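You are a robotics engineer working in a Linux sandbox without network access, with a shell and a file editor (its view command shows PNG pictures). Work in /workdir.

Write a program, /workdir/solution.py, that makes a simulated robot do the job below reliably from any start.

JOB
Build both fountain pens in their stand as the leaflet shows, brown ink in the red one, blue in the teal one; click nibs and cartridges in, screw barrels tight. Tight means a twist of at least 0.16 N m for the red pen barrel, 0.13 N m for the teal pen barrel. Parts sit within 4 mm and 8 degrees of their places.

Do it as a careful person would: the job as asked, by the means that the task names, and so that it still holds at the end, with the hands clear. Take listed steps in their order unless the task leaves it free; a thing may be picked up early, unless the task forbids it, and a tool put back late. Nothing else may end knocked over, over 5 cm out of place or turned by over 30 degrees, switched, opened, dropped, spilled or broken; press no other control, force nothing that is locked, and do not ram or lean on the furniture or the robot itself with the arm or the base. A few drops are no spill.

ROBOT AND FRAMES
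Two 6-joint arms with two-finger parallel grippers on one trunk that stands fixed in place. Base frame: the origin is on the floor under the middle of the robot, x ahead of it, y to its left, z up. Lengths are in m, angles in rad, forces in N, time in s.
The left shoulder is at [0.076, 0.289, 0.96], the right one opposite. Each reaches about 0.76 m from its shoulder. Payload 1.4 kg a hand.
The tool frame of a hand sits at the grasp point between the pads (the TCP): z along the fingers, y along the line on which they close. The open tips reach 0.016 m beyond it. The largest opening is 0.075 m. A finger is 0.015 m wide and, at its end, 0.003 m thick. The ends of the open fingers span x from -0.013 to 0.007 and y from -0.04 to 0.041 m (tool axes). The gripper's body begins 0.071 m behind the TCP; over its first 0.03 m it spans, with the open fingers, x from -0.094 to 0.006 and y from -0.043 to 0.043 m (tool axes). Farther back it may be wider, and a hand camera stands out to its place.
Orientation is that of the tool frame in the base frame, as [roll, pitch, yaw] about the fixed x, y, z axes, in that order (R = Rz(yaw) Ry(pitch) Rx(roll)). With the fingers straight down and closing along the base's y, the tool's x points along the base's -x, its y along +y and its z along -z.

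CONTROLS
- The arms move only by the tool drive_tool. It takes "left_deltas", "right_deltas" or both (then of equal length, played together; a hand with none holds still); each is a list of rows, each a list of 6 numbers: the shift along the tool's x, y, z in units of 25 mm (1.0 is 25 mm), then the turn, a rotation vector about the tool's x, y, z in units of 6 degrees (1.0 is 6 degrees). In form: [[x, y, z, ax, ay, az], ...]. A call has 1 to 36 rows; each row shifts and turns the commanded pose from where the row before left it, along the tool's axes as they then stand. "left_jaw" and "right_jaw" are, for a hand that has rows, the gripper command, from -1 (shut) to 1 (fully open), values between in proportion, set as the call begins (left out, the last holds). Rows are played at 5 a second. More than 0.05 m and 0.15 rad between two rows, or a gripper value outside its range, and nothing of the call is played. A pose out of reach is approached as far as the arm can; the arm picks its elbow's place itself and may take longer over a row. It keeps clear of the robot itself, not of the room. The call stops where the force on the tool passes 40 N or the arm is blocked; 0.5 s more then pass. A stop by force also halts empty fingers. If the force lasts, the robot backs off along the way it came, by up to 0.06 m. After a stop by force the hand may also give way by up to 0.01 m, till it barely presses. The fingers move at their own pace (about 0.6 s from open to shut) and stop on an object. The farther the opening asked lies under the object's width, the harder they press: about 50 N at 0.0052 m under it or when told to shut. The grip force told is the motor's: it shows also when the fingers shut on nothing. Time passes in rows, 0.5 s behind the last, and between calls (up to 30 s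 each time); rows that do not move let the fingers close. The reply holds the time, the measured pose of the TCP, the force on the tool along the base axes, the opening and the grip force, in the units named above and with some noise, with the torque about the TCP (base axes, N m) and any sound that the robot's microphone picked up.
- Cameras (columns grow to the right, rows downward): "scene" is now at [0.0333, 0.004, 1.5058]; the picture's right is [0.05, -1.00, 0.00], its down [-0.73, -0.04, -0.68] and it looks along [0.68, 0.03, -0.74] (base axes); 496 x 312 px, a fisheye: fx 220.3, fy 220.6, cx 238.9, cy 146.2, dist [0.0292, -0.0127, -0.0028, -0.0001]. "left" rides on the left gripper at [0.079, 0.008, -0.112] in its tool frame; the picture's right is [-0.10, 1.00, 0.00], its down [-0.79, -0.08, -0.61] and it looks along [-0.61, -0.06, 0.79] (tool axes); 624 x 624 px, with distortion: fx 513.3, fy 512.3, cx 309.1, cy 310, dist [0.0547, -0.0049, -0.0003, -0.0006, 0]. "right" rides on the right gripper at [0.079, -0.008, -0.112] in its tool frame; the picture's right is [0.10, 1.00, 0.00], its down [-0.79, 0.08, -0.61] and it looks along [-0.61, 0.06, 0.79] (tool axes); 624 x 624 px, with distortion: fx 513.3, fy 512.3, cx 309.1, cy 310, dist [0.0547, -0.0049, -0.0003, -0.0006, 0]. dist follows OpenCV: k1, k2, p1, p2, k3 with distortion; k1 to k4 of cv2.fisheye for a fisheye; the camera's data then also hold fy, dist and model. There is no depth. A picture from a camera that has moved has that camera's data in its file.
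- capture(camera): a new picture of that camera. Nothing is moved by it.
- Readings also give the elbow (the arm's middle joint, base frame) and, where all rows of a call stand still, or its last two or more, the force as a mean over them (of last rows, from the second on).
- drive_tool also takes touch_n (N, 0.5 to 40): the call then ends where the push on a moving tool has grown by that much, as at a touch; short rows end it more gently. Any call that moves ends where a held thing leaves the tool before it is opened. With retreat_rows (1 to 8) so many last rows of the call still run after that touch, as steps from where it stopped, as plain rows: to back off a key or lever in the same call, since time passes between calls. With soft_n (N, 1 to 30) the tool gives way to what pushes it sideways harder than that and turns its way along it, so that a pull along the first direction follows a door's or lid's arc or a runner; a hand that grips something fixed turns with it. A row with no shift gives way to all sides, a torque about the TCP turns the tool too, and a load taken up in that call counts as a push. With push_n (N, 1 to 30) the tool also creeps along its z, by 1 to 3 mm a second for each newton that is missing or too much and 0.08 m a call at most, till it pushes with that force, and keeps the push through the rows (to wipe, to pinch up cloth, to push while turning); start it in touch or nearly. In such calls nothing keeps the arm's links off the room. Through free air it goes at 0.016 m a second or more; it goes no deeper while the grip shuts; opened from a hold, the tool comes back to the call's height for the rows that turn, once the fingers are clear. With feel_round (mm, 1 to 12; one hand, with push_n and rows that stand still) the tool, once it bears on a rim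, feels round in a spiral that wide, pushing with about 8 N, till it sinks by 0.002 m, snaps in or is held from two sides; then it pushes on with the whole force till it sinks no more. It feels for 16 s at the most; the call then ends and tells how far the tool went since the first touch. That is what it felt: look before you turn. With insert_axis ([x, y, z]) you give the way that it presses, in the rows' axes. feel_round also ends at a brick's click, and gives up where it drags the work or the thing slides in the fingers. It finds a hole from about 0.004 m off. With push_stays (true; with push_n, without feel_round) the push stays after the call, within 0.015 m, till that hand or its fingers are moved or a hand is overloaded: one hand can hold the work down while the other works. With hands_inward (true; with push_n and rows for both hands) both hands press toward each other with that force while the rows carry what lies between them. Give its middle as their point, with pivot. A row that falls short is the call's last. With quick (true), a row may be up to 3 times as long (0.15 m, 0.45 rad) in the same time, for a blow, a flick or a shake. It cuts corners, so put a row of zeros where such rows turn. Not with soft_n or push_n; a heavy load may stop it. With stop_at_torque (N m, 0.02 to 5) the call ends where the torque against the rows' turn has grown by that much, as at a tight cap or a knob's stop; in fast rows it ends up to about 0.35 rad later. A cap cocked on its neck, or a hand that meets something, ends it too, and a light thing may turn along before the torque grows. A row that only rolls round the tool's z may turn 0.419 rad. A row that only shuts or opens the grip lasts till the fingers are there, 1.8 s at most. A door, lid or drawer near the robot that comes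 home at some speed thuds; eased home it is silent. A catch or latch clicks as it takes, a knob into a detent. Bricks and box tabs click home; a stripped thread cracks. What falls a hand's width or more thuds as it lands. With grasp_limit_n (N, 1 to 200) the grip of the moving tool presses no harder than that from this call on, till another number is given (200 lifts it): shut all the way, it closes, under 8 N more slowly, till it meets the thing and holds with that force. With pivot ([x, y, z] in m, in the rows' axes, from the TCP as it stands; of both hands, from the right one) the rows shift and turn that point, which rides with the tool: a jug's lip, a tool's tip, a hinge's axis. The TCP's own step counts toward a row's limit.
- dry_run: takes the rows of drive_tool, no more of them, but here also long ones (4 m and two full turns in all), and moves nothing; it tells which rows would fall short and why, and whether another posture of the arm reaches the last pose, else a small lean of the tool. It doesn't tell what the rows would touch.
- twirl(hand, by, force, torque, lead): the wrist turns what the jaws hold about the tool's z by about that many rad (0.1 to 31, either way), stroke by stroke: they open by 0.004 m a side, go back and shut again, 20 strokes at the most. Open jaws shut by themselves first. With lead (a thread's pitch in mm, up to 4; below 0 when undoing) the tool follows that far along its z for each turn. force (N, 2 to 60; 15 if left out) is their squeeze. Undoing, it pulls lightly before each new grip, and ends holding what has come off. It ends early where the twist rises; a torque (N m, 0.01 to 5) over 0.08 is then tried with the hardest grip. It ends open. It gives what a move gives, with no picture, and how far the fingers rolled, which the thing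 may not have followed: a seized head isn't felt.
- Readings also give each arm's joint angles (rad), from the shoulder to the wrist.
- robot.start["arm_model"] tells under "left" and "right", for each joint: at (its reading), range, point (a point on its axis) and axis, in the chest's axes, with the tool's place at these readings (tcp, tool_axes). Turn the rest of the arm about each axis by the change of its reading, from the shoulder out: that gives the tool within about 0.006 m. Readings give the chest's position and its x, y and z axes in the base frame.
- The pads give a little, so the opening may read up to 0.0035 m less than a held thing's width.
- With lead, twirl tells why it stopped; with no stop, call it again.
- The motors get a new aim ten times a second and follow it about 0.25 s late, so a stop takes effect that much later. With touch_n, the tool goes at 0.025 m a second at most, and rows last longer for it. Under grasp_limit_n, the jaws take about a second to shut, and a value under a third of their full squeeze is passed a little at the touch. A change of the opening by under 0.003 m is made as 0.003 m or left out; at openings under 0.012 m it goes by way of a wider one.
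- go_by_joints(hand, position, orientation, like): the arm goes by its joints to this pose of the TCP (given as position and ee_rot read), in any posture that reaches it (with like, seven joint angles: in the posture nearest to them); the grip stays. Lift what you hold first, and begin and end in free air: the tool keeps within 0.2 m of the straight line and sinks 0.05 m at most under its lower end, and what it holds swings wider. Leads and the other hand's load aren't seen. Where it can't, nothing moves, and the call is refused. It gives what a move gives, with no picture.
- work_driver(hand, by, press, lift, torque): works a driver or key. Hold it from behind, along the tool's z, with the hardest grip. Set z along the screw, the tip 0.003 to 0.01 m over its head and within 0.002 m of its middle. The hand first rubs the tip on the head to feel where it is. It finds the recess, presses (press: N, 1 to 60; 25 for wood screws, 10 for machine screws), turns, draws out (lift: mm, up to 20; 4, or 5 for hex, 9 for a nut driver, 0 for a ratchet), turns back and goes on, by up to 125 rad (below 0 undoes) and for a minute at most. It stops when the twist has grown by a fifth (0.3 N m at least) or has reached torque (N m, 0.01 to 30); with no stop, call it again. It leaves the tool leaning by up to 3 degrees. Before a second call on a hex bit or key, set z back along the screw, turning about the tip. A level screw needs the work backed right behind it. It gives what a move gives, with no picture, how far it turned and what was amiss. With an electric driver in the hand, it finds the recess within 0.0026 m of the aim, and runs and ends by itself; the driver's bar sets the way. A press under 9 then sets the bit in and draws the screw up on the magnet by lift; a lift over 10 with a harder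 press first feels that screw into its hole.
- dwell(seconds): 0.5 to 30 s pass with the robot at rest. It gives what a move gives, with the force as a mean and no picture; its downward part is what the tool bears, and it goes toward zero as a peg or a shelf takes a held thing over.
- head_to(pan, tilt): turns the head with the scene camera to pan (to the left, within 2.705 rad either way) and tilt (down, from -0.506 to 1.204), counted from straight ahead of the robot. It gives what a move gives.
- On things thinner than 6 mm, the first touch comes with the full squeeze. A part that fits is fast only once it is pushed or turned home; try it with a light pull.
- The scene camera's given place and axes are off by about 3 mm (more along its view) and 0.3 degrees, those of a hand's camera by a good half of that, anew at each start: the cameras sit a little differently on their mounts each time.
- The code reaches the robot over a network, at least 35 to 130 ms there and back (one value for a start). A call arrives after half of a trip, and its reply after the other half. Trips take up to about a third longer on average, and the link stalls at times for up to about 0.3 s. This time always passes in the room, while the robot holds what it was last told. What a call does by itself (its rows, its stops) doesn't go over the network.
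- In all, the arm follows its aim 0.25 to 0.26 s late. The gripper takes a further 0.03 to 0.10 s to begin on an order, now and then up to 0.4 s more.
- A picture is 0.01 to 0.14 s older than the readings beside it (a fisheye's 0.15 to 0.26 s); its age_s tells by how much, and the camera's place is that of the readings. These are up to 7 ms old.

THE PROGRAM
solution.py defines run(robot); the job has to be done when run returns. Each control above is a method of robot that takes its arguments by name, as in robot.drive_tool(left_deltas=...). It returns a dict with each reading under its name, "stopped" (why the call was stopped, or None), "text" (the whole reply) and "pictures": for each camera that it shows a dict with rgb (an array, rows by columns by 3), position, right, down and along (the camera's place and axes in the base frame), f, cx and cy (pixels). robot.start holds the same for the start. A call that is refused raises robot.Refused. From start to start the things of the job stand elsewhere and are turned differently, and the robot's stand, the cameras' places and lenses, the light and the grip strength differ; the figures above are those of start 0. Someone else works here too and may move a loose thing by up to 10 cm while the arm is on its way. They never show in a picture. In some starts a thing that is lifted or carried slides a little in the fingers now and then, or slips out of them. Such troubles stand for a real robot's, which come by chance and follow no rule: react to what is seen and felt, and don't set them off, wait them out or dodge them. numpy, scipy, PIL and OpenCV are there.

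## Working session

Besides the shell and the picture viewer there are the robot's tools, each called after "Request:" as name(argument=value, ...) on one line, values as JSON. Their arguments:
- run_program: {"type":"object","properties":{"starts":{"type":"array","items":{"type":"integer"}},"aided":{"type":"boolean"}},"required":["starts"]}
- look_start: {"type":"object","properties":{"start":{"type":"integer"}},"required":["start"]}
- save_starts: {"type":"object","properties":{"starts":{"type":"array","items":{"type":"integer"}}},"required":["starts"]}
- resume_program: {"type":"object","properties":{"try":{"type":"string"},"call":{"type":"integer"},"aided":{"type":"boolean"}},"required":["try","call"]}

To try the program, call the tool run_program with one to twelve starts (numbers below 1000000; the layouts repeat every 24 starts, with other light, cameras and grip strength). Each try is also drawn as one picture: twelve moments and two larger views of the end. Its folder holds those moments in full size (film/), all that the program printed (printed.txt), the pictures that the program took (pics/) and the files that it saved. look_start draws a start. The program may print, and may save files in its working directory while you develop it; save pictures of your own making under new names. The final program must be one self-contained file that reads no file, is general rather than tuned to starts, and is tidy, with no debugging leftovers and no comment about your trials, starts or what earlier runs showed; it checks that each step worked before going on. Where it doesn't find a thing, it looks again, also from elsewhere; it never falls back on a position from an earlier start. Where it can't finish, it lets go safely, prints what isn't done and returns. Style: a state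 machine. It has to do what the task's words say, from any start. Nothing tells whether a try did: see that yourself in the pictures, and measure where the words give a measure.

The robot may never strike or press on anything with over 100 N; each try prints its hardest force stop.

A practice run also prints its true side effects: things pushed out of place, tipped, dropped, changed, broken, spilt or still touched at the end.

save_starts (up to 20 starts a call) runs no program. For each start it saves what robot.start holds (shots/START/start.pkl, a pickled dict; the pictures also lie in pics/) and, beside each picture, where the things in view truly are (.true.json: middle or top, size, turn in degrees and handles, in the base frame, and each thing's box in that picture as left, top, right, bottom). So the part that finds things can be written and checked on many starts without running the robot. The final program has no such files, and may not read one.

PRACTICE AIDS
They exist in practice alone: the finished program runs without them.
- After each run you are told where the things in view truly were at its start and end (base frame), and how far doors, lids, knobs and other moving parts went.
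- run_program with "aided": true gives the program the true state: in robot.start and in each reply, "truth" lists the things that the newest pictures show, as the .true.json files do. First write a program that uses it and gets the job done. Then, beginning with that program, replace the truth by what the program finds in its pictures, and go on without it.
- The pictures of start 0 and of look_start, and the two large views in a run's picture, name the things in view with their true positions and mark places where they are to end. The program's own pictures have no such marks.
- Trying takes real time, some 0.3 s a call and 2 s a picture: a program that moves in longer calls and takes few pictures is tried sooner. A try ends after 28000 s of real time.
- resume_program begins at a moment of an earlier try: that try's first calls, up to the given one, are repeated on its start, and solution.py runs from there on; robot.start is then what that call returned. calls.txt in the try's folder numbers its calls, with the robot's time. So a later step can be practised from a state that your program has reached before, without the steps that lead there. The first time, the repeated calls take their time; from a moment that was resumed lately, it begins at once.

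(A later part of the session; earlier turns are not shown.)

```bash
cd /workdir/dev; cat src/e_rig.py src/f1_plan.py src/f2_kinds.py
```

```text
# ---------------------------------------------------------------------------------------------
# Driving the arms
# ---------------------------------------------------------------------------------------------

STIFFNESS = np.array([80.0, 80.0, 80.0, 10.0, 10.0, 10.0])
FRICTION_BAND = np.array([0.3, 1.5, 1.0, 1.05, 0.82, 0.8]) * DEG
JOINT_SCATTER = np.array([0.06, 0.1, 0.16, 0.3, 0.12, 0.2]) * DEG
TRUST = np.array([0.7, 0.7, 0.6, 0.3, 0.5, 0.3])
FULL_GAP = 0.075
REST_ROW = [0.0] * 6


class Trouble(Exception):
    """A step did not work out."""


class Servo:
    """One arm's commanded joints. A joint moves only once its aim leads it by enough to beat its
    friction; that lead is learnt for both ways."""

    def __init__(self, hand, q):
        self.hand, self.aim = hand, q.copy()
        self.forth, self.back = FRICTION_BAND.copy(), -FRICTION_BAND

    def lead(self, way):
        return np.where(way > 0, self.forth, np.where(way < 0, self.back, (self.forth + self.back) / 2))

    def aims_along(self, q, path):
        """Aims that draw the joints from q through the path, and the way that each joint goes last."""
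        lead, way, aims = self.aim - q, np.zeros(6), []
        for goal in path:
            moving = np.abs(goal - q) > 0.015 * DEG
            way = np.where(moving, np.sign(goal - q), way)
            wanted = np.where(moving, self.lead(way), lead)
            if not aims and np.abs(wanted - lead).max() > 0.3 * DEG:
                aims.append(q + lead + 0.9 * (wanted - lead))
            q, lead = np.where(moving, goal, q), wanted
            aims.append(q + lead)
        return aims, way

    def learn(self, before, after, way):
        lead = self.aim - after
        stuck = np.abs(after - before) < 0.03 * DEG
        change = np.where(way == 0, 0, lead + way * stuck * 0.04 * DEG - self.lead(way)) * np.where(stuck, 1, TRUST)
        shared = np.clip(norm(after - before) / (8 * DEG), 0, 1)
        self.forth = self.forth + change * np.where(way > 0, 1, shared)
        self.back = self.back + change * np.where(way < 0, 1, shared)
        width = np.clip(self.forth - self.back, 1.2 * FRICTION_BAND, 3.2 * FRICTION_BAND)
        self.forth, self.back = (np.where(way < 0, self.back + width, self.forth),
                                 np.where(way < 0, self.back, self.forth - width))

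    def rows(self, aims):
        """The rows of drive_tool that lead through these aims."""
        rows = []
        for aim in aims:
            aim = np.clip(aim, JOINT_LOW + 0.02, JOINT_HIGH - 0.01)
            start, end = forward(self.hand, self.aim), forward(self.hand, aim)
            count = int(max(norm(end.p - start.p) / 0.035, np.abs(aim - self.aim).sum() / 0.14)) + 1
            for share in np.arange(1, count + 1) / count:
                end = forward(self.hand, self.aim + share * (aim - self.aim))
                step = start.inv() @ end
                rows.append(np.r_[step.p / 0.025, vec_of(step.R) / (6 * DEG)].tolist())
                start = end
            self.aim = aim
        return rows


class Rig:
    """The robot, kept in step with the filter."""

    def __init__(self, robot):
        self.robot = robot
        start = robot.start
        pictures = {hand: start["pictures"].get(hand) or robot.capture(camera=hand)["pictures"][hand] for hand in HANDS}
        views = [View(hand, pictures[hand]) for hand in HANDS]
        self.world = World({view.camera: self.read_pose(start, view.camera).inv() @ view.given for view in views})
        self.reply = None
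        self.sounds = ""
        self.take(start)
        for view in views:
            self.world.sight_fingers(view)
        self.servos = {hand: Servo(hand, self.joints(hand)) for hand in HANDS}
        self.aim_unsure = set(HANDS)

    # Readings

    @staticmethod
    def read_pose(reply, hand):
        return Pose(Rotation.from_euler("xyz", reply[hand + "_ee_rot"]).as_matrix(), reply[hand + "_position"])

    def joints(self, hand):
        return self.world.arms[hand].q

    def gap(self, hand):
        return self.world.arms[hand].gap

    def force(self, hand):
        return np.array(self.reply[hand + "_ft_force"])

    def pressed(self, hand):
        """Whether the force on the tool is more than the joints' friction explains."""
        return self.force(hand)[2] > 8 or norm(self.force(hand)) > 14

    def twist_on(self, hand, line):
        """The torque on the tool about the z axis of a pose."""
        lever = self.world.tool(hand).p - line.p
        return (self.reply[hand + "_torque"] + np.cross(lever, self.force(hand))) @ line.axis

    def take(self, reply):
        self.reply = reply
        self.sounds += str(reply.get("heard") or "")
        for hand in HANDS:
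            self.take_joints(hand, np.delete(reply[hand + "_joint angles"], 2), self.read_pose(reply, hand))
            self.world.arms[hand].gap = reply[hand + "_finger_gap"]
        return reply

    def take_joints(self, hand, q, pose):
        """The joint angles are told coarsely; the tool's pose refines them."""
        tool = forward(hand, q)
        weight = np.array([6, 6, 6, 1, 1, 1])
        J = jacobian(hand, q, tool.p) * weight[:, None]
        left = np.r_[pose.p - tool.p, vec_of(pose.R @ tool.R.T)] * weight
        self.world.joints_read(hand, q + np.linalg.solve(J.T @ J + 0.1 * np.eye(6), J.T @ left))

    def picture(self, camera):
        view = View(camera, self.robot.capture(camera=camera)["pictures"][camera])
        if camera in HANDS:
            self.take_joints(camera, self.joints(camera), view.given @ self.world.arms[camera].mount.inv())
            self.world.sight_fingers(view)
        return view

    def head_picture(self, pan, tilt):
        self.take(self.robot.head_to(pan=pan, tilt=tilt))
        return self.picture("scene")

    # Moves

    def send(self, hand, aims, gap=None, squeeze=200, wait=0, rest=1):
        """Plays the aims between rows of waiting and of rest; the fingers start for `gap` at once."""
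        servo = self.servos[hand]
        rows = [REST_ROW] * wait + servo.rows(aims) + [REST_ROW] * rest
        options = {}
        if gap is not None:
            options = {hand + "_jaw": float(np.clip(2 * gap / FULL_GAP - 1, -1, 1)), "grasp_limit_n": squeeze}
        for first in range(0, len(rows), 36):
            reply = self.take(self.robot.drive_tool(**{hand + "_deltas": rows[first:first + 36]}, **options))
            if reply["stopped"]:
                servo.aim = self.joints(hand) + servo.lead(np.zeros(6))
                self.aim_unsure.add(hand)
                raise Trouble(f"the {hand} arm was stopped ({reply['stopped']})")

    def follow(self, hand, path, free=True, **options):
        """Draws the joint readings through the path; in free air the friction is learnt on the way."""
        servo, before = self.servos[hand], self.joints(hand)
        aims, way = servo.aims_along(before, path)
        self.send(hand, aims, **options)
        if free and not self.pressed(hand):
            servo.learn(before, self.joints(hand), way)

    def readings_for(self, hand, tools):
        path = [self.world.arms[hand].read_joints(tool) for tool in tools]
        if any(joint_margin(q) < 0 for q in path):
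            raise Trouble(f"the {hand} arm does not reach that far")
        return path

    def slide(self, hand, goal, **options):
        """Goes straight to a true tool pose."""
        start = self.world.tool(hand)
        count = int(max(norm(goal.p - start.p), 0.1 * norm(vec_of(start.R.T @ goal.R))) / 0.008) + 1
        tools = [start.toward(goal, (i + 1) / count) for i in range(count)]
        self.follow(hand, self.readings_for(hand, tools), **options)

    def travel(self, hand, goal, **options):
        """Goes round everything to a true tool pose; False if there is no way."""
        q = self.world.arms[hand].read_joints(goal)
        gap = max(self.gap(hand), options.get("gap") or 0)
        route = plan_route(Room(self.world, hand), q, gap) if joint_margin(q) > 0 else None
        if route:
            self.follow(hand, route, **options)
        return bool(route)

    def park(self, hand):
        goal = forward(hand, parked(hand))
        if norm(self.world.tool(hand).p - goal.p) > 0.04 and not self.travel(hand, goal):
            raise Trouble(f"the {hand} arm has no free way back")
        if hand in self.aim_unsure:
            aim = forward(hand, self.servos[hand].aim)
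            self.take(self.robot.go_by_joints(hand=hand, position=aim.p.tolist(), like=self.reply[hand + "_joint angles"],
                                              orientation=Rotation.from_matrix(aim.R).as_euler("xyz").tolist()))
            self.servos[hand].forth, self.servos[hand].back = FRICTION_BAND.copy(), -FRICTION_BAND
            self.aim_unsure.remove(hand)

    def miss(self, hand, goal, point):
        """The shift of a point in the tool's frame, and the turn, that are left to the goal."""
        tool = self.world.tool(hand)
        return goal @ point - tool @ point, vec_of(goal.R @ tool.R.T)

    def settle(self, hand, goal, tolerance, point=(0, 0, 0), slack=(UP, 1.0), tries=5):
        """Brings a point of the tool to its place in the goal pose, and tells how far off it stays. Along the
        direction in `slack` it may be that many times further off. Each joint that moves adds its own scatter,
        so as few move as will do."""
        direction, times = slack
        weight = np.diag([1, 1, 1, 0.04, 0.04, 0.04])
        weight[:3, :3] -= (1 - 1 / times) * np.outer(direction, direction)
        for attempt in range(tries + 1):
            wanted = weight @ np.concatenate(self.miss(hand, goal, point))
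            if norm(wanted) < tolerance * (1 + 0.1 * attempt) or attempt == tries or (attempt and self.pressed(hand)):
                return norm(wanted)
            q, arm = self.joints(hand), self.world.arms[hand]
            J = weight @ jacobian(hand, arm.true_joints(q), self.world.tool(hand) @ point)
            used = np.array(list(itertools.product((0, 1), repeat=6))[1:])
            normal = J.T @ J * used[:, None] * used[..., None] + 1e-6 * np.eye(6)
            steps = np.linalg.solve(normal, (J.T @ wanted * used)[..., None])[..., 0]
            cost = norm(steps @ J.T - wanted) ** 2 + used @ (norm(J.T) * JOINT_SCATTER) ** 2
            self.follow(hand, [q + steps[cost.argmin()]], rest=2)

    def jaw(self, hand, gap, squeeze=200):
        self.send(hand, [], gap, squeeze, rest=2 if squeeze == 200 else 6)

    def relax(self, hand):
        """Takes the strain out of the arm, so that it does not jump when the fingers open."""
        self.send(hand, [self.joints(hand) + self.servos[hand].lead(np.zeros(6))])

    def load_lead(self, hand, q, point, force):
        """How far the aims must lead for the tool to bear with a force on a point of it."""
        true = self.world.arms[hand].true_joints(q)
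        return jacobian(hand, true, forward(hand, true) @ point)[:3].T @ force / STIFFNESS

    def bearing_aim(self, hand, goal, point, force):
        """The aim at which the tool, stopped at the goal on its way down, bears on a point with this force."""
        q, above = self.readings_for(hand, [goal, goal.shifted(5 * MM * UP)])
        return q + self.servos[hand].lead(np.sign(q - above) * np.any(force)) + self.load_lead(hand, q, point, force)
# ---------------------------------------------------------------------------------------------
# Keeping clear
# ---------------------------------------------------------------------------------------------

FINGER_WIRE = np.unique(np.vstack([piece.wire(0.02) for piece in FINGERS[1]]).round(5), axis=0)
BODY_WIRE = np.vstack([piece.wire(0.04) for piece in PALM + CAMERA_BODY])
HAND_BALLS = np.array([(0, 0, -5, 22), (-12, 0, -30, 35), (-15, 0, -68, 52), (-65, 0, -68, 52),
                       (-48, 0, -120, 44), (30, 0, -121, 22), (87, 0, -123, 32)]) * MM
LEVER_DOUBT = 0.035


def arm_balls(hand, q):
    """Balls around the forearm and the wrist."""
    _, points, axes = arm_chain(hand, q)
    forearm = np.linspace(points[2], points[3], 6)
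    motor = points[4] + np.outer([0, 0.04, 0.07], SIDE[hand] * axes[4])
    return np.vstack([forearm, motor]), np.r_[np.full(6, 0.045), np.full(3, 0.036)]


def whole_arm_balls(hand, q):
    centres, radii = arm_balls(hand, q)
    return np.vstack([centres, forward(hand, q) @ HAND_BALLS[:, :3]]), np.r_[radii, HAND_BALLS[:, 3]]


def arms_apart(world, hand, tools):
    """Whether the other arm, where it is, is well away from these poses of a hand."""
    other = world.arms[OTHER[hand]]
    there, their_radii = whole_arm_balls(other.hand, other.true_joints(other.q))
    balls = [whole_arm_balls(hand, q) for q in (inverse(hand, tool) for tool in tools) if q is not None]
    return all((norm(centres[:, None] - there) - radii[:, None] - their_radii).min() > 0.04 for centres, radii in balls)


class Room:
    """What one hand has to keep clear of. Its fingers and its load may touch the things in `touching`."""

    def __init__(self, world, hand, touching=(), without_other_arm=False, on_table=False):
        self.world, self.hand, self.on_table = world, hand, on_table
        carried = [thing for part in world.things if part.parent == hand for thing in world.family(part)]
        self.load = [(thing.shape, world.tool(hand).inv() @ world.pose(thing)) for thing in carried]
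        self.solids = [(thing.shape, world.pose(thing), thing in touching)
                       for thing in world.things if thing not in carried]
        self.solids += [(shape, pose, False) for shape, pose in world.scenery]
        balls = [(pose @ shape.balls()[0], shape.balls()[1], np.full(len(shape.balls()[1]), touch))
                 for shape, pose, touch in self.solids]
        self.other = (np.zeros((0, 3)), np.zeros(0))
        if not without_other_arm:
            other = world.arms[OTHER[hand]]
            self.other = whole_arm_balls(other.hand, other.true_joints(other.q))
        balls.append((*self.other, np.zeros(len(self.other[1]), bool)))
        self.centres, self.radii, self.touch = (np.concatenate(column) for column in zip(*balls))

    def clearance(self, tools, gap, load=None, most=0.06):
        """The least room around the hand at each pose, less an allowance far from the fingertips."""
        R, p = np.array([tool.R for tool in tools]), np.array([tool.p for tool in tools])
        fingers = FINGER_WIRE + [0, gap / 2, 0]
        own = np.vstack([fingers, fingers * [1, -1, 1], BODY_WIRE])
        points = own @ R.transpose(0, 2, 1) + p[:, None]
        if self.on_table:
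            points[:, own[:, 2] > -0.02, 2] = np.maximum(points[:, own[:, 2] > -0.02, 2], TABLE + 0.018)
        room = self.outside(points, LEVER_DOUBT * norm(own), False)

        middle = p + R @ [0, 0, -0.09]
        near = norm(self.centres - np.clip(self.centres, middle.min(0), middle.max(0))) < 0.15 + most + self.radii
        if near.any():
            local = (self.centres[near] - p[:, None]) @ R
            size = self.radii[near] + LEVER_DOUBT * norm(local)
            for piece in PALM + CAMERA_BODY:
                room = np.minimum(room, (piece.distance(local) - size).min(1))
            local[..., 1] = np.abs(local[..., 1]) - gap / 2
            for piece in FINGERS[1]:
                room = np.minimum(room, (piece.distance(local) - size + self.touch[near]).min(1))

        for shape, pose in self.load if load is None else load:
            centres = (pose @ shape.balls()[0]) @ R.transpose(0, 2, 1) + p[:, None]
            room = np.minimum(room, self.outside(centres, shape.balls()[1], True))
        return np.minimum(room, most)

    def outside(self, points, radii, is_load):
        """For each set of balls, how far it is from the table, the big things and, for a load, the parts."""
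        room = points[..., 2] - TABLE + (is_load and self.on_table)
        for shape, pose, touch in self.solids:
            if not touch if is_load else isinstance(shape, Convex):
                room = np.minimum(room, shape.distance(pose.inv() @ points))
        return (room - radii).min(1)

    def arm_clearance(self, q):
        """The room around the forearm and the wrist, for true joint angles."""
        centres, radii = arm_balls(self.hand, q)
        room = self.outside(centres[None], radii, False)[0]
        if len(self.other[1]):
            room = min(room, (norm(centres[:, None] - self.other[0]) - radii[:, None] - self.other[1]).min())
        return room

    def path_clearance(self, path, gap):
        """The room at each of these joint readings."""
        true = [self.world.arms[self.hand].true_joints(q) for q in path]
        return np.minimum(self.clearance([forward(self.hand, q) for q in true], gap),
                          [self.arm_clearance(q) for q in true])


def joint_line(start, end, step=0.05):
    count = int(np.abs((end - start) * [1, 1, 1, 0.6, 0.6, 0.4]).sum() / step) + 1
    return list(np.linspace(start, end, count + 1)[1:])


def plan_route(room, goal, gap, margin=0.02):
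    """Joint readings that lead to the goal readings with room to spare, or None."""
    world, hand = room.world, room.hand
    start = world.arms[hand].q
    ends = [forward(hand, start), forward(hand, goal)]
    end_room = room.path_clearance([start, goal], gap)

    def free(a, b):
        path = joint_line(a, b, 0.035)
        tools = [forward(hand, q) for q in path]
        allowed = margin
        for end, given in zip(ends, end_room):
            away = np.array([norm(tool.p - end.p) + 0.1 * norm(vec_of(tool.R.T @ end.R)) for tool in tools])
            allowed = np.minimum(allowed, given - MM + 0.15 * away)
        return (room.path_clearance(path, gap) >= allowed).all()

    def raised(end, height):
        return inverse(hand, end.shifted(height * UP + 0.4 * height * unit(arm_base(hand) - end.p) * [1, 1, 0]))

    def detours():
        yield []
        for height in (0.03, 0.06, 0.1, 0.15):
            a, b = (raised(end, height) for end in ends)
            yield from ([a], [b], [a, b])
        for _ in range(60):
            a, b = (inverse(hand, end.shifted(world.random.uniform([-0.08, -0.08, 0], [0.03, 0.08, 0.15])))
                    for end in ends)
            yield [a, b]
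            yield [a, parked(hand), b]

    for vias in detours():
        corners = [start] + vias + [goal]
        legs = list(zip(corners, corners[1:]))
        if all(joint_margin(q) > 0.03 for q in vias) and all(free(a, b) for a, b in legs):
            return [q for a, b in legs for q in joint_line(a, b, 0.09)]
    return None


def parked(hand):
    return inverse(hand, Pose(tool_axes(0, 10 * DEG), [0.27, 0.42 * SIDE[hand], 1.0]))


def rate_poses(room, options, gap, load=None, need=3 * MM):
    """Scores lists of true tool poses by their worst joint margin and room: 0 is just fit, 1 is ample."""
    arm = room.world.arms[room.hand]
    scores = np.full(len(options), -np.inf)
    for i, tools in enumerate(options):
        if all(joint_margin(inverse(room.hand, tool)) > 0 for tool in tools):
            scores[i] = (min(joint_margin(arm.read_joints(tool)) for tool in tools) - 0.07) / 0.16
    fit = np.flatnonzero(scores > 0)
    if len(fit):
        clear = room.clearance([tool for i in fit for tool in options[i]], gap, load, most=0.03)
        scores[fit] = np.minimum(scores[fit], (clear.reshape(len(fit), -1).min(1) - need) / (10 * MM))
    for i in np.flatnonzero(scores > 0):
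        scores[i] = min(scores[i], room.arm_clearance(inverse(room.hand, options[i][0])) / 0.02)
    return np.where(scores > 0, np.minimum(scores, 1) + 0.05 * np.minimum(scores, 2), -np.inf)


def viewpoints(world, hand, targets, merit, distances=(0.2, 0.25, 0.32), margin=0.02):
    """Tool poses from which the hand's camera sees the target points, the best first.
    `merit` rates the camera's line of sight."""
    middle = np.mean(targets, axis=0)
    mount = world.arms[hand].mount
    sight = mount.R @ unit([0, -0.22, 1])
    tools, scores = [], []
    for heading, tilt, distance in itertools.product(range(-135, 136, 15), (-10, 5, 20, 35, 48), distances):
        R = tool_axes(heading * DEG, tilt * DEG)
        tools.append(Pose(R, middle - R @ (mount.p + distance * sight)))
        scores.append(merit(R @ sight) - 4 * distance)
    scores = scores + 0.5 * rate_poses(Room(world, hand), [[tool] for tool in tools], FULL_GAP, need=margin)
    solids = world.solids(hand, without=hand)
    for i in np.argsort(-scores)[:40]:
        eye = tools[i] @ mount.p
        depth = cast_all(solids, eye, unit(targets - eye))[0]
        scores[i] += 10 - 3 * np.mean(depth < norm(targets - eye) - 0.02)
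    return [tools[i] for i in np.argsort(-scores)[:40] if np.isfinite(scores[i])]
# ---------------------------------------------------------------------------------------------
# The parts
# ---------------------------------------------------------------------------------------------


class Kind:
    """A kind of part. Heights are in mm: `seat` on its base; over that, `entry` where it first meets the
    base, `lowered` where the fingers let it go, and `loose` where it then rests. On the part itself, the
    fingertips come down to `reach`, or take it at `waist` if it lies. `slot` is its place in a holder."""

    def __init__(self, name, shape, slot=None, **heights):
        self.name, self.shape = name, shape
        self.slot = slot and Pose(p=np.array(slot) * MM)
        self.seat, self.entry, self.lowered, self.loose, self.reach, self.waist = (
            heights[key] * MM for key in ("seat", "entry", "lowered", "loose", "reach", "waist"))


CAP = Kind("cap", cap_shape, (25, 0, 24), seat=8, entry=24, lowered=3, loose=0, reach=33, waist=49)
NIB = Kind("nib section", nib_shape, seat=21, entry=39, lowered=9, loose=1.3, reach=43, waist=46)
INK = Kind("cartridge", cartridge_shape, (-25, 0, 34), seat=51, entry=11, lowered=2, loose=5, reach=18, waist=29)
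BARREL = Kind("barrel", barrel_shape, (75, 0, 46), seat=51, entry=38, lowered=4, loose=3, reach=24, waist=34)
COLOUR_NAMES = {RED: "red", TEAL: "teal", BROWN: "brown", BLUE: "blue"}
INK_FOR = {RED: BROWN, TEAL: BLUE}


class Part(Thing):
    def __init__(self, kind, colour, base):
        super().__init__(f"{COLOUR_NAMES[colour]} {kind.name}", kind.shape(colour), colour)
        self.kind, self.base = kind, base
        self.seat = Pose(p=(SOCKET_X[colour] if kind is CAP else 0, 0, kind.seat))
        self.cap = self if kind is CAP else base.cap
        self.holder = None
        self.clicked = self.tight = self.done = False
        self.troubles = 0

    @property
    def held(self):
        return self.parent in HANDS

    def place(self, world, rise=0.0):
        """Its pose in the room once it is in, or this far above that."""
        return world.pose(self.base) @ self.seat.shifted(rise * UP)

    def offset(self, world, height=0.0):
        """Where a point of its axis is against where it belongs."""
        return self.place(world, height).inv() @ world.pose(self).along(height)
```

```bash
cd /workdir/dev; cat src/d_world.py
```

```text
# ---------------------------------------------------------------------------------------------
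# The filter: where the things and the hands truly are
# ---------------------------------------------------------------------------------------------

TABLE = 0.74
JOINT_PLAY = np.array([0.16, 0.12, 0.15, 0.25, 0.25, 0.35]) * DEG


class Thing:
    """A shape at a pose in its parent's frame: another thing, a hand, or the room (None)."""

    def __init__(self, name, shape, colour=None):
        self.name, self.shape, self.colour = name, shape, colour
        self.parent = self.local = self.slot = None
        self.pivot = np.zeros(3)


class ArmErrors:
    """Joint offsets, passing play, sag under gravity, backlash, and the camera's shift on its mount."""

    OFFSET, PLAY, SAG, LASH, MOUNT = slice(0, 6), slice(6, 12), slice(12, 18), slice(18, 24), slice(24, 27)
    SIGMA = np.r_[np.array([1.2, 1.2, 1.5, 2.5, 2.5, 2.5]) * DEG, JOINT_PLAY,
                  np.array([0.01, 1.5, 2.5, 5, 5, 5]) * DEG, np.full(6, 0.25 * DEG), np.full(3, 2.2 * MM)]

    def __init__(self, hand, mount, slot):
        self.hand, self.mount, self.slot = hand, mount, slot
        self.values = np.zeros(len(self.SIGMA))
        self.q = None
        self.lash = 0.0
        self.gap = 0.075
        self.mount_known = False

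    def effect(self, q):
        """The matrix that turns the error values into errors of the joint angles."""
        tool, points, axes = arm_chain(self.hand, q)
        lever = np.cross(axes, tool @ [-0.04, 0, -0.1] - points) @ -UP
        side = np.tanh(lever / 0.015)
        side[0] = self.lash
        return np.hstack([np.eye(6), np.eye(6), np.diag(lever), np.diag(side), np.zeros((6, 3))])

    def true_joints(self, q):
        return q + self.effect(q) @ self.values

    def read_joints(self, pose):
        """The joint readings at which the tool truly has this pose, or None."""
        true = inverse(self.hand, pose)
        if true is None:
            return None
        q = true - self.effect(true) @ self.values
        return true - self.effect(q) @ self.values


class Edges:
    """Edge samples: pixel positions, normals, the colours expected on both sides, and derivatives."""

    FIELDS = ("uv", "normal", "inner", "outer", "owner", "motion", "point")

    def __init__(self, reach, **fields):
        self.reach = reach
        self.__dict__.update(fields)

    def where(self, keep):
        return Edges(self.reach, **{name: getattr(self, name)[keep] for name in self.FIELDS})

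    def __len__(self):
        return len(self.uv)


class World:
    def __init__(self, mounts):
        n = len(ArmErrors.SIGMA)
        self.arms = {hand: ArmErrors(hand, mounts[hand], slice(i * n, (i + 1) * n)) for i, hand in enumerate(HANDS)}
        self.head = Thing("head", None)
        self.head.local, self.head.slot = Pose(), slice(2 * n, 2 * n + 6)
        self.cov = np.diag(np.r_[ArmErrors.SIGMA, ArmErrors.SIGMA, [0.3 * DEG] * 3, [3 * MM] * 3] ** 2)
        self.things = []
        self.scenery = []
        self.random = np.random.default_rng(0)

    # Bookkeeping

    def put(self, thing, parent, local, turn, shift, pivot=0.0):
        """Sets a thing's pose afresh; its doubts are about the parent's axes, at a height on its own axis."""
        if thing.slot is None:
            thing.slot = slice(len(self.cov), len(self.cov) + 6)
            self.cov = np.pad(self.cov, (0, 6))
        if thing not in self.things:
            self.things.append(thing)
        thing.parent, thing.local, thing.pivot = parent, local, pivot * UP
        self.cov[thing.slot, :] = self.cov[:, thing.slot] = 0
        self.doubt(thing, turn, shift)

    def doubt(self, thing, turn, shift):
        self.cov[thing.slot, thing.slot] += np.diag(np.r_[turn * np.ones(3), shift * np.ones(3)] ** 2 + 1e-12)

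    def hand_over(self, thing, parent, pivot=None):
        """Gives a thing another parent, keeping its pose and what is known about it."""
        pose, frame = self.pose(thing), self.pose(parent)
        twist = self.twist(thing) - self.twist(parent)
        if pivot is not None:
            thing.pivot = pivot * UP
        change = np.eye(len(self.cov))
        change[thing.slot] = np.vstack([frame.R.T @ twist[:3],
                                        frame.R.T @ (twist[3:] - skew(pose @ thing.pivot) @ twist[:3])])
        self.cov = change @ self.cov @ change.T + 1e-14 * np.eye(len(self.cov))
        thing.parent, thing.local = parent, frame.inv() @ pose

    def constrain(self, thing, height, direction, value, sigma):
        """Tells the filter where a point of a thing's axis lies along a direction of its parent."""
        point = thing.local.along(height)
        h = np.zeros(len(self.cov))
        h[thing.slot] = np.r_[np.cross(point - thing.local @ thing.pivot, direction), direction]
        self.measure(h, value - point @ direction, sigma)

    def measure(self, h, surprise, sigma):
        gain = self.cov @ h / (h @ self.cov @ h + sigma ** 2)
        self.cov = self.cov - np.outer(gain, h @ self.cov)
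        self.correct(gain * surprise)

    def forget(self, thing):
        if thing in self.things:
            self.things.remove(thing)
        thing.parent = thing.local = None

    def children(self, parent):
        return [thing for thing in self.things if thing.parent is parent]

    def family(self, thing):
        return [thing] + [member for child in self.children(thing) for member in self.family(child)]

    def joints_read(self, hand, q):
        """Takes in new joint readings; the play is drawn anew as the joints travel."""
        arm = self.arms[hand]
        if arm.q is not None:
            travel = q - arm.q
            arm.lash = np.clip(arm.lash - travel[0] / (0.15 * DEG), -1, 1)
            self.shake(hand, np.abs(travel) / (6 * DEG) + norm(travel) / (40 * DEG))
        arm.q = q

    def shake(self, hand, amount):
        arm = self.arms[hand]
        keep = np.exp(-amount * np.ones(6))
        index = arm.slot.start + np.arange(6, 12)
        arm.values[arm.PLAY] *= keep
        self.cov[index, :] *= keep[:, None]
        self.cov[:, index] *= keep
        self.cov[index, index] += JOINT_PLAY ** 2 * (1 - keep ** 2)

    def correct(self, delta):
        for arm in self.arms.values():
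            arm.values += delta[arm.slot]
        for thing in self.things + [self.head]:
            d = delta[thing.slot]
            thing.local = thing.local.turned(rot_vec(d[:3]), thing.local @ thing.pivot).shifted(d[3:])

    def snapshot(self):
        return ([arm.values.copy() for arm in self.arms.values()],
                [(thing, thing.local) for thing in self.things + [self.head]], self.cov.copy())

    def restore(self, snapshot):
        values, locals_, cov = snapshot
        self.cov = np.pad(cov, (0, len(self.cov) - len(cov)))
        for arm, value in zip(self.arms.values(), values):
            arm.values = value.copy()
        for thing, local in locals_:
            thing.local = local

    # Poses, and how they change with the filter's values: rows of spin, then speed at the origin

    def tool(self, hand):
        arm = self.arms[hand]
        return forward(hand, arm.true_joints(arm.q))

    def pose(self, frame):
        if frame is None:
            return Pose()
        if isinstance(frame, str):
            return self.tool(frame)
        return self.pose(frame.parent) @ frame.local

    def twist(self, frame):
        if frame is None:
            return np.zeros((6, len(self.cov)))
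        if isinstance(frame, str):
            arm = self.arms[frame]
            out = np.zeros((6, len(self.cov)))
            J = jacobian(frame, arm.true_joints(arm.q), np.zeros(3))
            out[:, arm.slot] = np.vstack([J[3:], J[:3]]) @ arm.effect(arm.q)
            return out
        out = self.twist(frame.parent)
        R = self.pose(frame.parent).R
        out[:, frame.slot] = np.block([[R, np.zeros((3, 3))], [skew(self.pose(frame) @ frame.pivot) @ R, R]])
        return out

    def eye(self, view):
        """The true pose of a picture's camera."""
        if view.camera == "scene":
            return view.given @ self.head.local
        arm = self.arms[view.camera]
        return self.tool(view.camera) @ arm.mount.shifted(arm.values[arm.MOUNT])

    def eye_twist(self, view):
        if view.camera == "scene":
            out, R = np.zeros((6, len(self.cov))), view.given.R
            out[:, self.head.slot] = np.block([[R, np.zeros((3, 3))], [skew(view.given.p) @ R, R]])
            return out
        arm = self.arms[view.camera]
        out = self.twist(view.camera)
        out[3:, arm.slot][:, arm.MOUNT] = self.tool(view.camera).R
        return out

    def spread(self, frame, other, point):
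        """Covariance of a point of one frame against another frame."""
        twist = self.twist(frame) - self.twist(other)
        J = twist[3:] - skew(point) @ twist[:3]
        return J @ self.cov @ J.T

    # Seeing

    def solids(self, camera, without=None):
        solids = [(thing.shape, self.pose(thing)) for thing in self.things] + self.scenery
        for hand, arm in self.arms.items():
            if hand != without:
                solids += hand_solids(self.tool(hand), arm.gap, with_camera=hand != camera)
        return solids

    def sight_fingers(self, view):
        """Finds a hand camera's shift on its mount from the outline of the open fingers."""
        arm = self.arms[view.camera]
        if arm.mount_known or arm.gap < 0.05:
            return
        sides = np.diff(FINGER_OUTLINE, axis=0)
        points = np.vstack([FINGER_OUTLINE[:-1] + (i + 0.5) / 12 * sides for i in range(12)]) + arm.gap / 2 * EY
        ahead = points + 0.01 * np.tile(sides, (12, 1))
        points, ahead = (arm.mount.inv() @ np.vstack([p, p * [1, -1, 1]]) for p in (points, ahead))
        outward = unit(view.pixels(ahead) - view.pixels(points)) @ [[0, -1], [1, 0]]
        outward[len(outward) // 2:] *= -1
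        brightness = np.log(view.image.sum(2) + 30)
        shift = np.zeros(3)
        for reach, step, count in ((2.5, 0.7, 7), (1.2, 0.25, 3), (0.8, 0.1, 3)):
            grid = np.array(list(itertools.product(range(-count, count + 1), repeat=3)))
            tries = shift + grid * step * MM * [1, 1, 2]
            uv = view.pixels(points - tries[:, None])
            contrast = np.tanh(bilinear(brightness, uv + reach * outward) - bilinear(brightness, uv - reach * outward))
            best = contrast.mean(1).argmax()
            shift = tries[best]
        arm.mount_known = (contrast[best] > 0.08).reshape(2, -1).mean(1).min() > 0.7
        if arm.mount_known:
            for direction, value, sigma in zip(arm.mount.R.T, shift, (0.2, 0.3, 0.5)):
                h = np.zeros(len(self.cov))
                h[arm.slot][arm.MOUNT] = direction
                self.measure(h, value - direction @ arm.values[arm.MOUNT], sigma * MM)

    def edges(self, view, things):
        """The edges of these things that the picture should show."""
        eye, eye_twist = self.eye(view), self.eye_twist(view)
        reach = 1.5 if view.fisheye else 2.5
        parts = []
        for thing in things:
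            pose = eye.inv() @ self.pose(thing)
            distance = norm(pose @ thing.shape.centre)
            points, tangents = thing.shape.edges(pose.inv().p, 2 * reach * distance / view.focal[0])
            parts.append((pose @ points, tangents @ pose.R.T, np.full(len(points), self.things.index(thing))))
        points, tangents, owner = (np.concatenate(column) for column in zip(*parts))
        uv = view.pixels(points)
        seen = view.inside(uv, 4) & (points[:, 2] > 0.03)
        points, tangents, owner, uv = points[seen], tangents[seen], owner[seen], uv[seen]
        normal = unit(view.pixels(points + 1e-5 * tangents) - uv) @ [[0, 1], [-1, 0]]
        inner = outer = np.zeros(0, int)
        keep = np.zeros(0, bool)
        if len(uv):
            probes = uv + np.array([-reach, reach, -0.3, 0.3, -3 * reach, 3 * reach])[:, None, None] * normal
            found = cast_all(self.solids(view.camera), eye.p, view.rays(probes) @ eye.R.T)
            depth, colour, index = (a.reshape(6, -1) for a in found)
            own = (index[2:4] == owner) & (np.abs(depth[2:4] - norm(points)) < 2.5 * MM + 0.008 * norm(points))
            first = own[0] & ((depth[0] <= depth[1]) | ~own[1])
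            inner, outer = np.where(first, colour[0], colour[1]), np.where(first, colour[1], colour[0])
            normal = np.where(first[:, None], normal, -normal)
            blocked = ((colour == HIDDEN) & (depth < norm(points) + 3 * MM)).any(0)
            keep = own.any(0) & ~blocked & (inner >= 0) & (inner != outer)
            keep &= (colour[0] == colour[2]) & (colour[1] == colour[3]) & (depth.min(0) > norm(points) - 0.03)
        slope = np.stack([view.pixels(points + 1e-6 * e) - uv for e in np.eye(3)], -1) / 1e-6 @ eye.R.T
        points = eye @ points
        motion = np.concatenate([np.cross(points[:, None], slope), slope], -1)
        edges = Edges(reach, uv=uv, normal=normal, inner=inner, outer=outer, owner=owner, motion=motion, point=points)
        edges = edges.where(keep)
        twists = {i: self.twist(self.things[i]) - eye_twist for i in np.unique(edges.owner)}
        motion = np.zeros((len(edges), 2, len(self.cov)))
        for i, twist in twists.items():
            motion[edges.owner == i] = edges.motion[edges.owner == i] @ twist
        edges.motion = motion
        return edges

    def doubt_in_pixels(self, edges):
        some = edges.motion[::max(1, len(edges) // 20)].reshape(-1, len(self.cov))
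        return np.sqrt(((some @ self.cov) * some).sum(1).max())

    def search(self, view, edges):
        """The change of the filter's values, within their doubt, that best lays the edges on their colours."""
        edges = edges.where(slice(None, None, max(1, len(edges) // 160)))
        root = np.linalg.cholesky(self.cov + 1e-16 * np.eye(len(self.cov)))
        moves, sizes, ways = np.linalg.svd(edges.motion.reshape(-1, len(root)) @ root, full_matrices=False)
        k = int(np.clip((sizes / np.sqrt(len(edges)) > 0.7).sum(), 2, 7))
        moves = moves[:, :k] * sizes[:k]
        mean, cov = np.zeros(k), 1.8 * np.eye(k)
        for turn in range(11):
            tries = self.random.multivariate_normal(mean, cov, 1200 if turn == 0 else 300)
            wander = np.sqrt(((moves @ cov) * moves).sum(1).mean())
            blur = 8 if wander > 25 else 4 if wander > 8 else 2 if wander > 3 else 1
            uv = edges.uv + (tries @ moves.T).reshape(len(tries), -1, 2)
            score = (view.edge_score(edges, uv, max(edges.reach, 1.2 * blur), blur) * view.inside(uv, 0)).mean(1)
            best = tries[np.argsort(0.002 * (tries ** 2).sum(1) - score)[:20]]
            mean, cov = best.mean(0), 0.75 * np.cov(best.T) + 0.25 * cov
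        return root @ ways[:k].T @ mean

    def refine(self, view, things, delta, widths):
        """Iterated Kalman update on the things' edges, begun `delta` away from the prior."""
        self.correct(delta)
        n = len(self.cov)
        root = np.linalg.cholesky(self.cov + 1e-16 * np.eye(n))
        normal_matrix = None
        for width in widths:
            edges = self.edges(view, things)
            if len(edges) < 6:
                break
            shift, found = view.find_edges(edges, width)
            owners, group, counts = np.unique(edges.owner, return_inverse=True, return_counts=True)
            H = np.einsum("ik,ikj->ij", edges.normal, edges.motion)
            # Besides, each thing's edges may be a little too wide, and shifted, in each picture.
            member = np.eye(len(owners))[group]
            A = np.hstack([H @ root, 0.3 * member, 0.1 * member * edges.normal[:, :1], 0.1 * member * edges.normal[:, 1:]])
            target = shift + H @ delta
            precision = found / (0.45 ** 2 * np.maximum(1, counts[group] / 50))
            miss = shift
            for _ in range(4):
                weight = precision / (1 + (miss / max(0.6, width / 4)) ** 2) ** 2
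                normal_matrix = A.T @ (A * weight[:, None]) + np.eye(A.shape[1])
                solution = np.linalg.solve(normal_matrix, A.T @ (weight * target))
                miss = target - A @ solution
            self.correct(root @ solution[:n] - delta)
            delta = root @ solution[:n]
        if normal_matrix is None:
            return self.cov
        return root @ np.linalg.inv(normal_matrix)[:n, :n] @ root.T

    def agreement(self, view, things):
        """For each thing: how many of its edge samples should show, and what share of them does."""
        edges = self.edges(view, things)
        shift, found = view.find_edges(edges, 2.0) if len(edges) else (np.zeros(0), np.zeros(0, bool))
        good = found & (np.abs(shift) < 1.3)
        result = {}
        for thing in things:
            these = edges.owner == self.things.index(thing)
            result[thing] = (int(these.sum()), float(good[these].mean()) if these.any() else 0.0)
        return result

    def observe(self, view, things=None):
        """Fits these things, or all. Gives, for each that should show, whether it does."""
        before = self.snapshot()
        prior = self.cov
        counts = np.bincount(self.edges(view, things or self.things).owner, minlength=len(self.things))
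        order = sorted(self.things, key=lambda thing: -counts[self.things.index(thing)])
        accepted, seen = [], {}
        for thing in order:
            if counts[self.things.index(thing)] < 8:
                continue
            edges = self.edges(view, [thing])
            if len(edges) < 14:
                continue
            seen[thing] = self.fit(view, thing, edges)
            if seen[thing]:
                accepted.append(thing)
        if accepted:
            delta = self.change_since(before)
            self.restore(before)
            self.cov = prior
            self.cov = self.refine(view, accepted, delta, (2.5, 2))
        return seen

    def fit(self, view, thing, edges):
        """Fits one thing: first where it is expected, then by a search within its doubt."""
        start = self.snapshot()
        doubt = self.doubt_in_pixels(edges)
        best = (0.0, None)
        for attempt in range(3):
            if attempt == 0 and doubt > 12:
                continue
            delta = self.search(view, edges) if attempt else np.zeros(len(self.cov))
            self.cov = self.refine(view, [thing], delta, (6, 4, 2.5) if doubt > 1.5 else (3, 2))
            count, share = self.agreement(view, [thing])[thing]
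            share *= min(1, count / (0.6 * len(edges)))
            if share > best[0]:
                best = (share, self.snapshot())
            self.restore(start)
            if share > 0.72 or doubt < 2:
                break
        thing.share = best[0]
        if best[0] < 0.5:
            return False
        self.restore(best[1])
        return True

    def refit(self, view, thing):
        edges = self.edges(view, [thing])
        return len(edges) >= 14 and self.fit(view, thing, edges)

    def adopt(self, view, thing, pose, turn, shift):
        """Takes in a thing that was just spotted at about this pose; False if its edges don't bear that out."""
        start = self.snapshot()
        self.put(thing, None, pose, turn, shift, thing.shape.centre[2])
        self.cov = self.refine(view, [thing], np.zeros(len(self.cov)), (9, 6, 4, 2.5))
        count, thing.share = self.agreement(view, [thing])[thing]
        if count >= 10 and thing.share > 0.35:
            return True
        self.forget(thing)
        self.restore(start)
        return False

    def change_since(self, snapshot):
        delta = np.zeros(len(self.cov))
        for arm, value in zip(self.arms.values(), snapshot[0]):
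            delta[arm.slot] = arm.values - value
        for thing, local in snapshot[1]:
            delta[thing.slot] = np.r_[vec_of(thing.local.R @ local.R.T), thing.local @ thing.pivot - local @ thing.pivot]
        return delta
```

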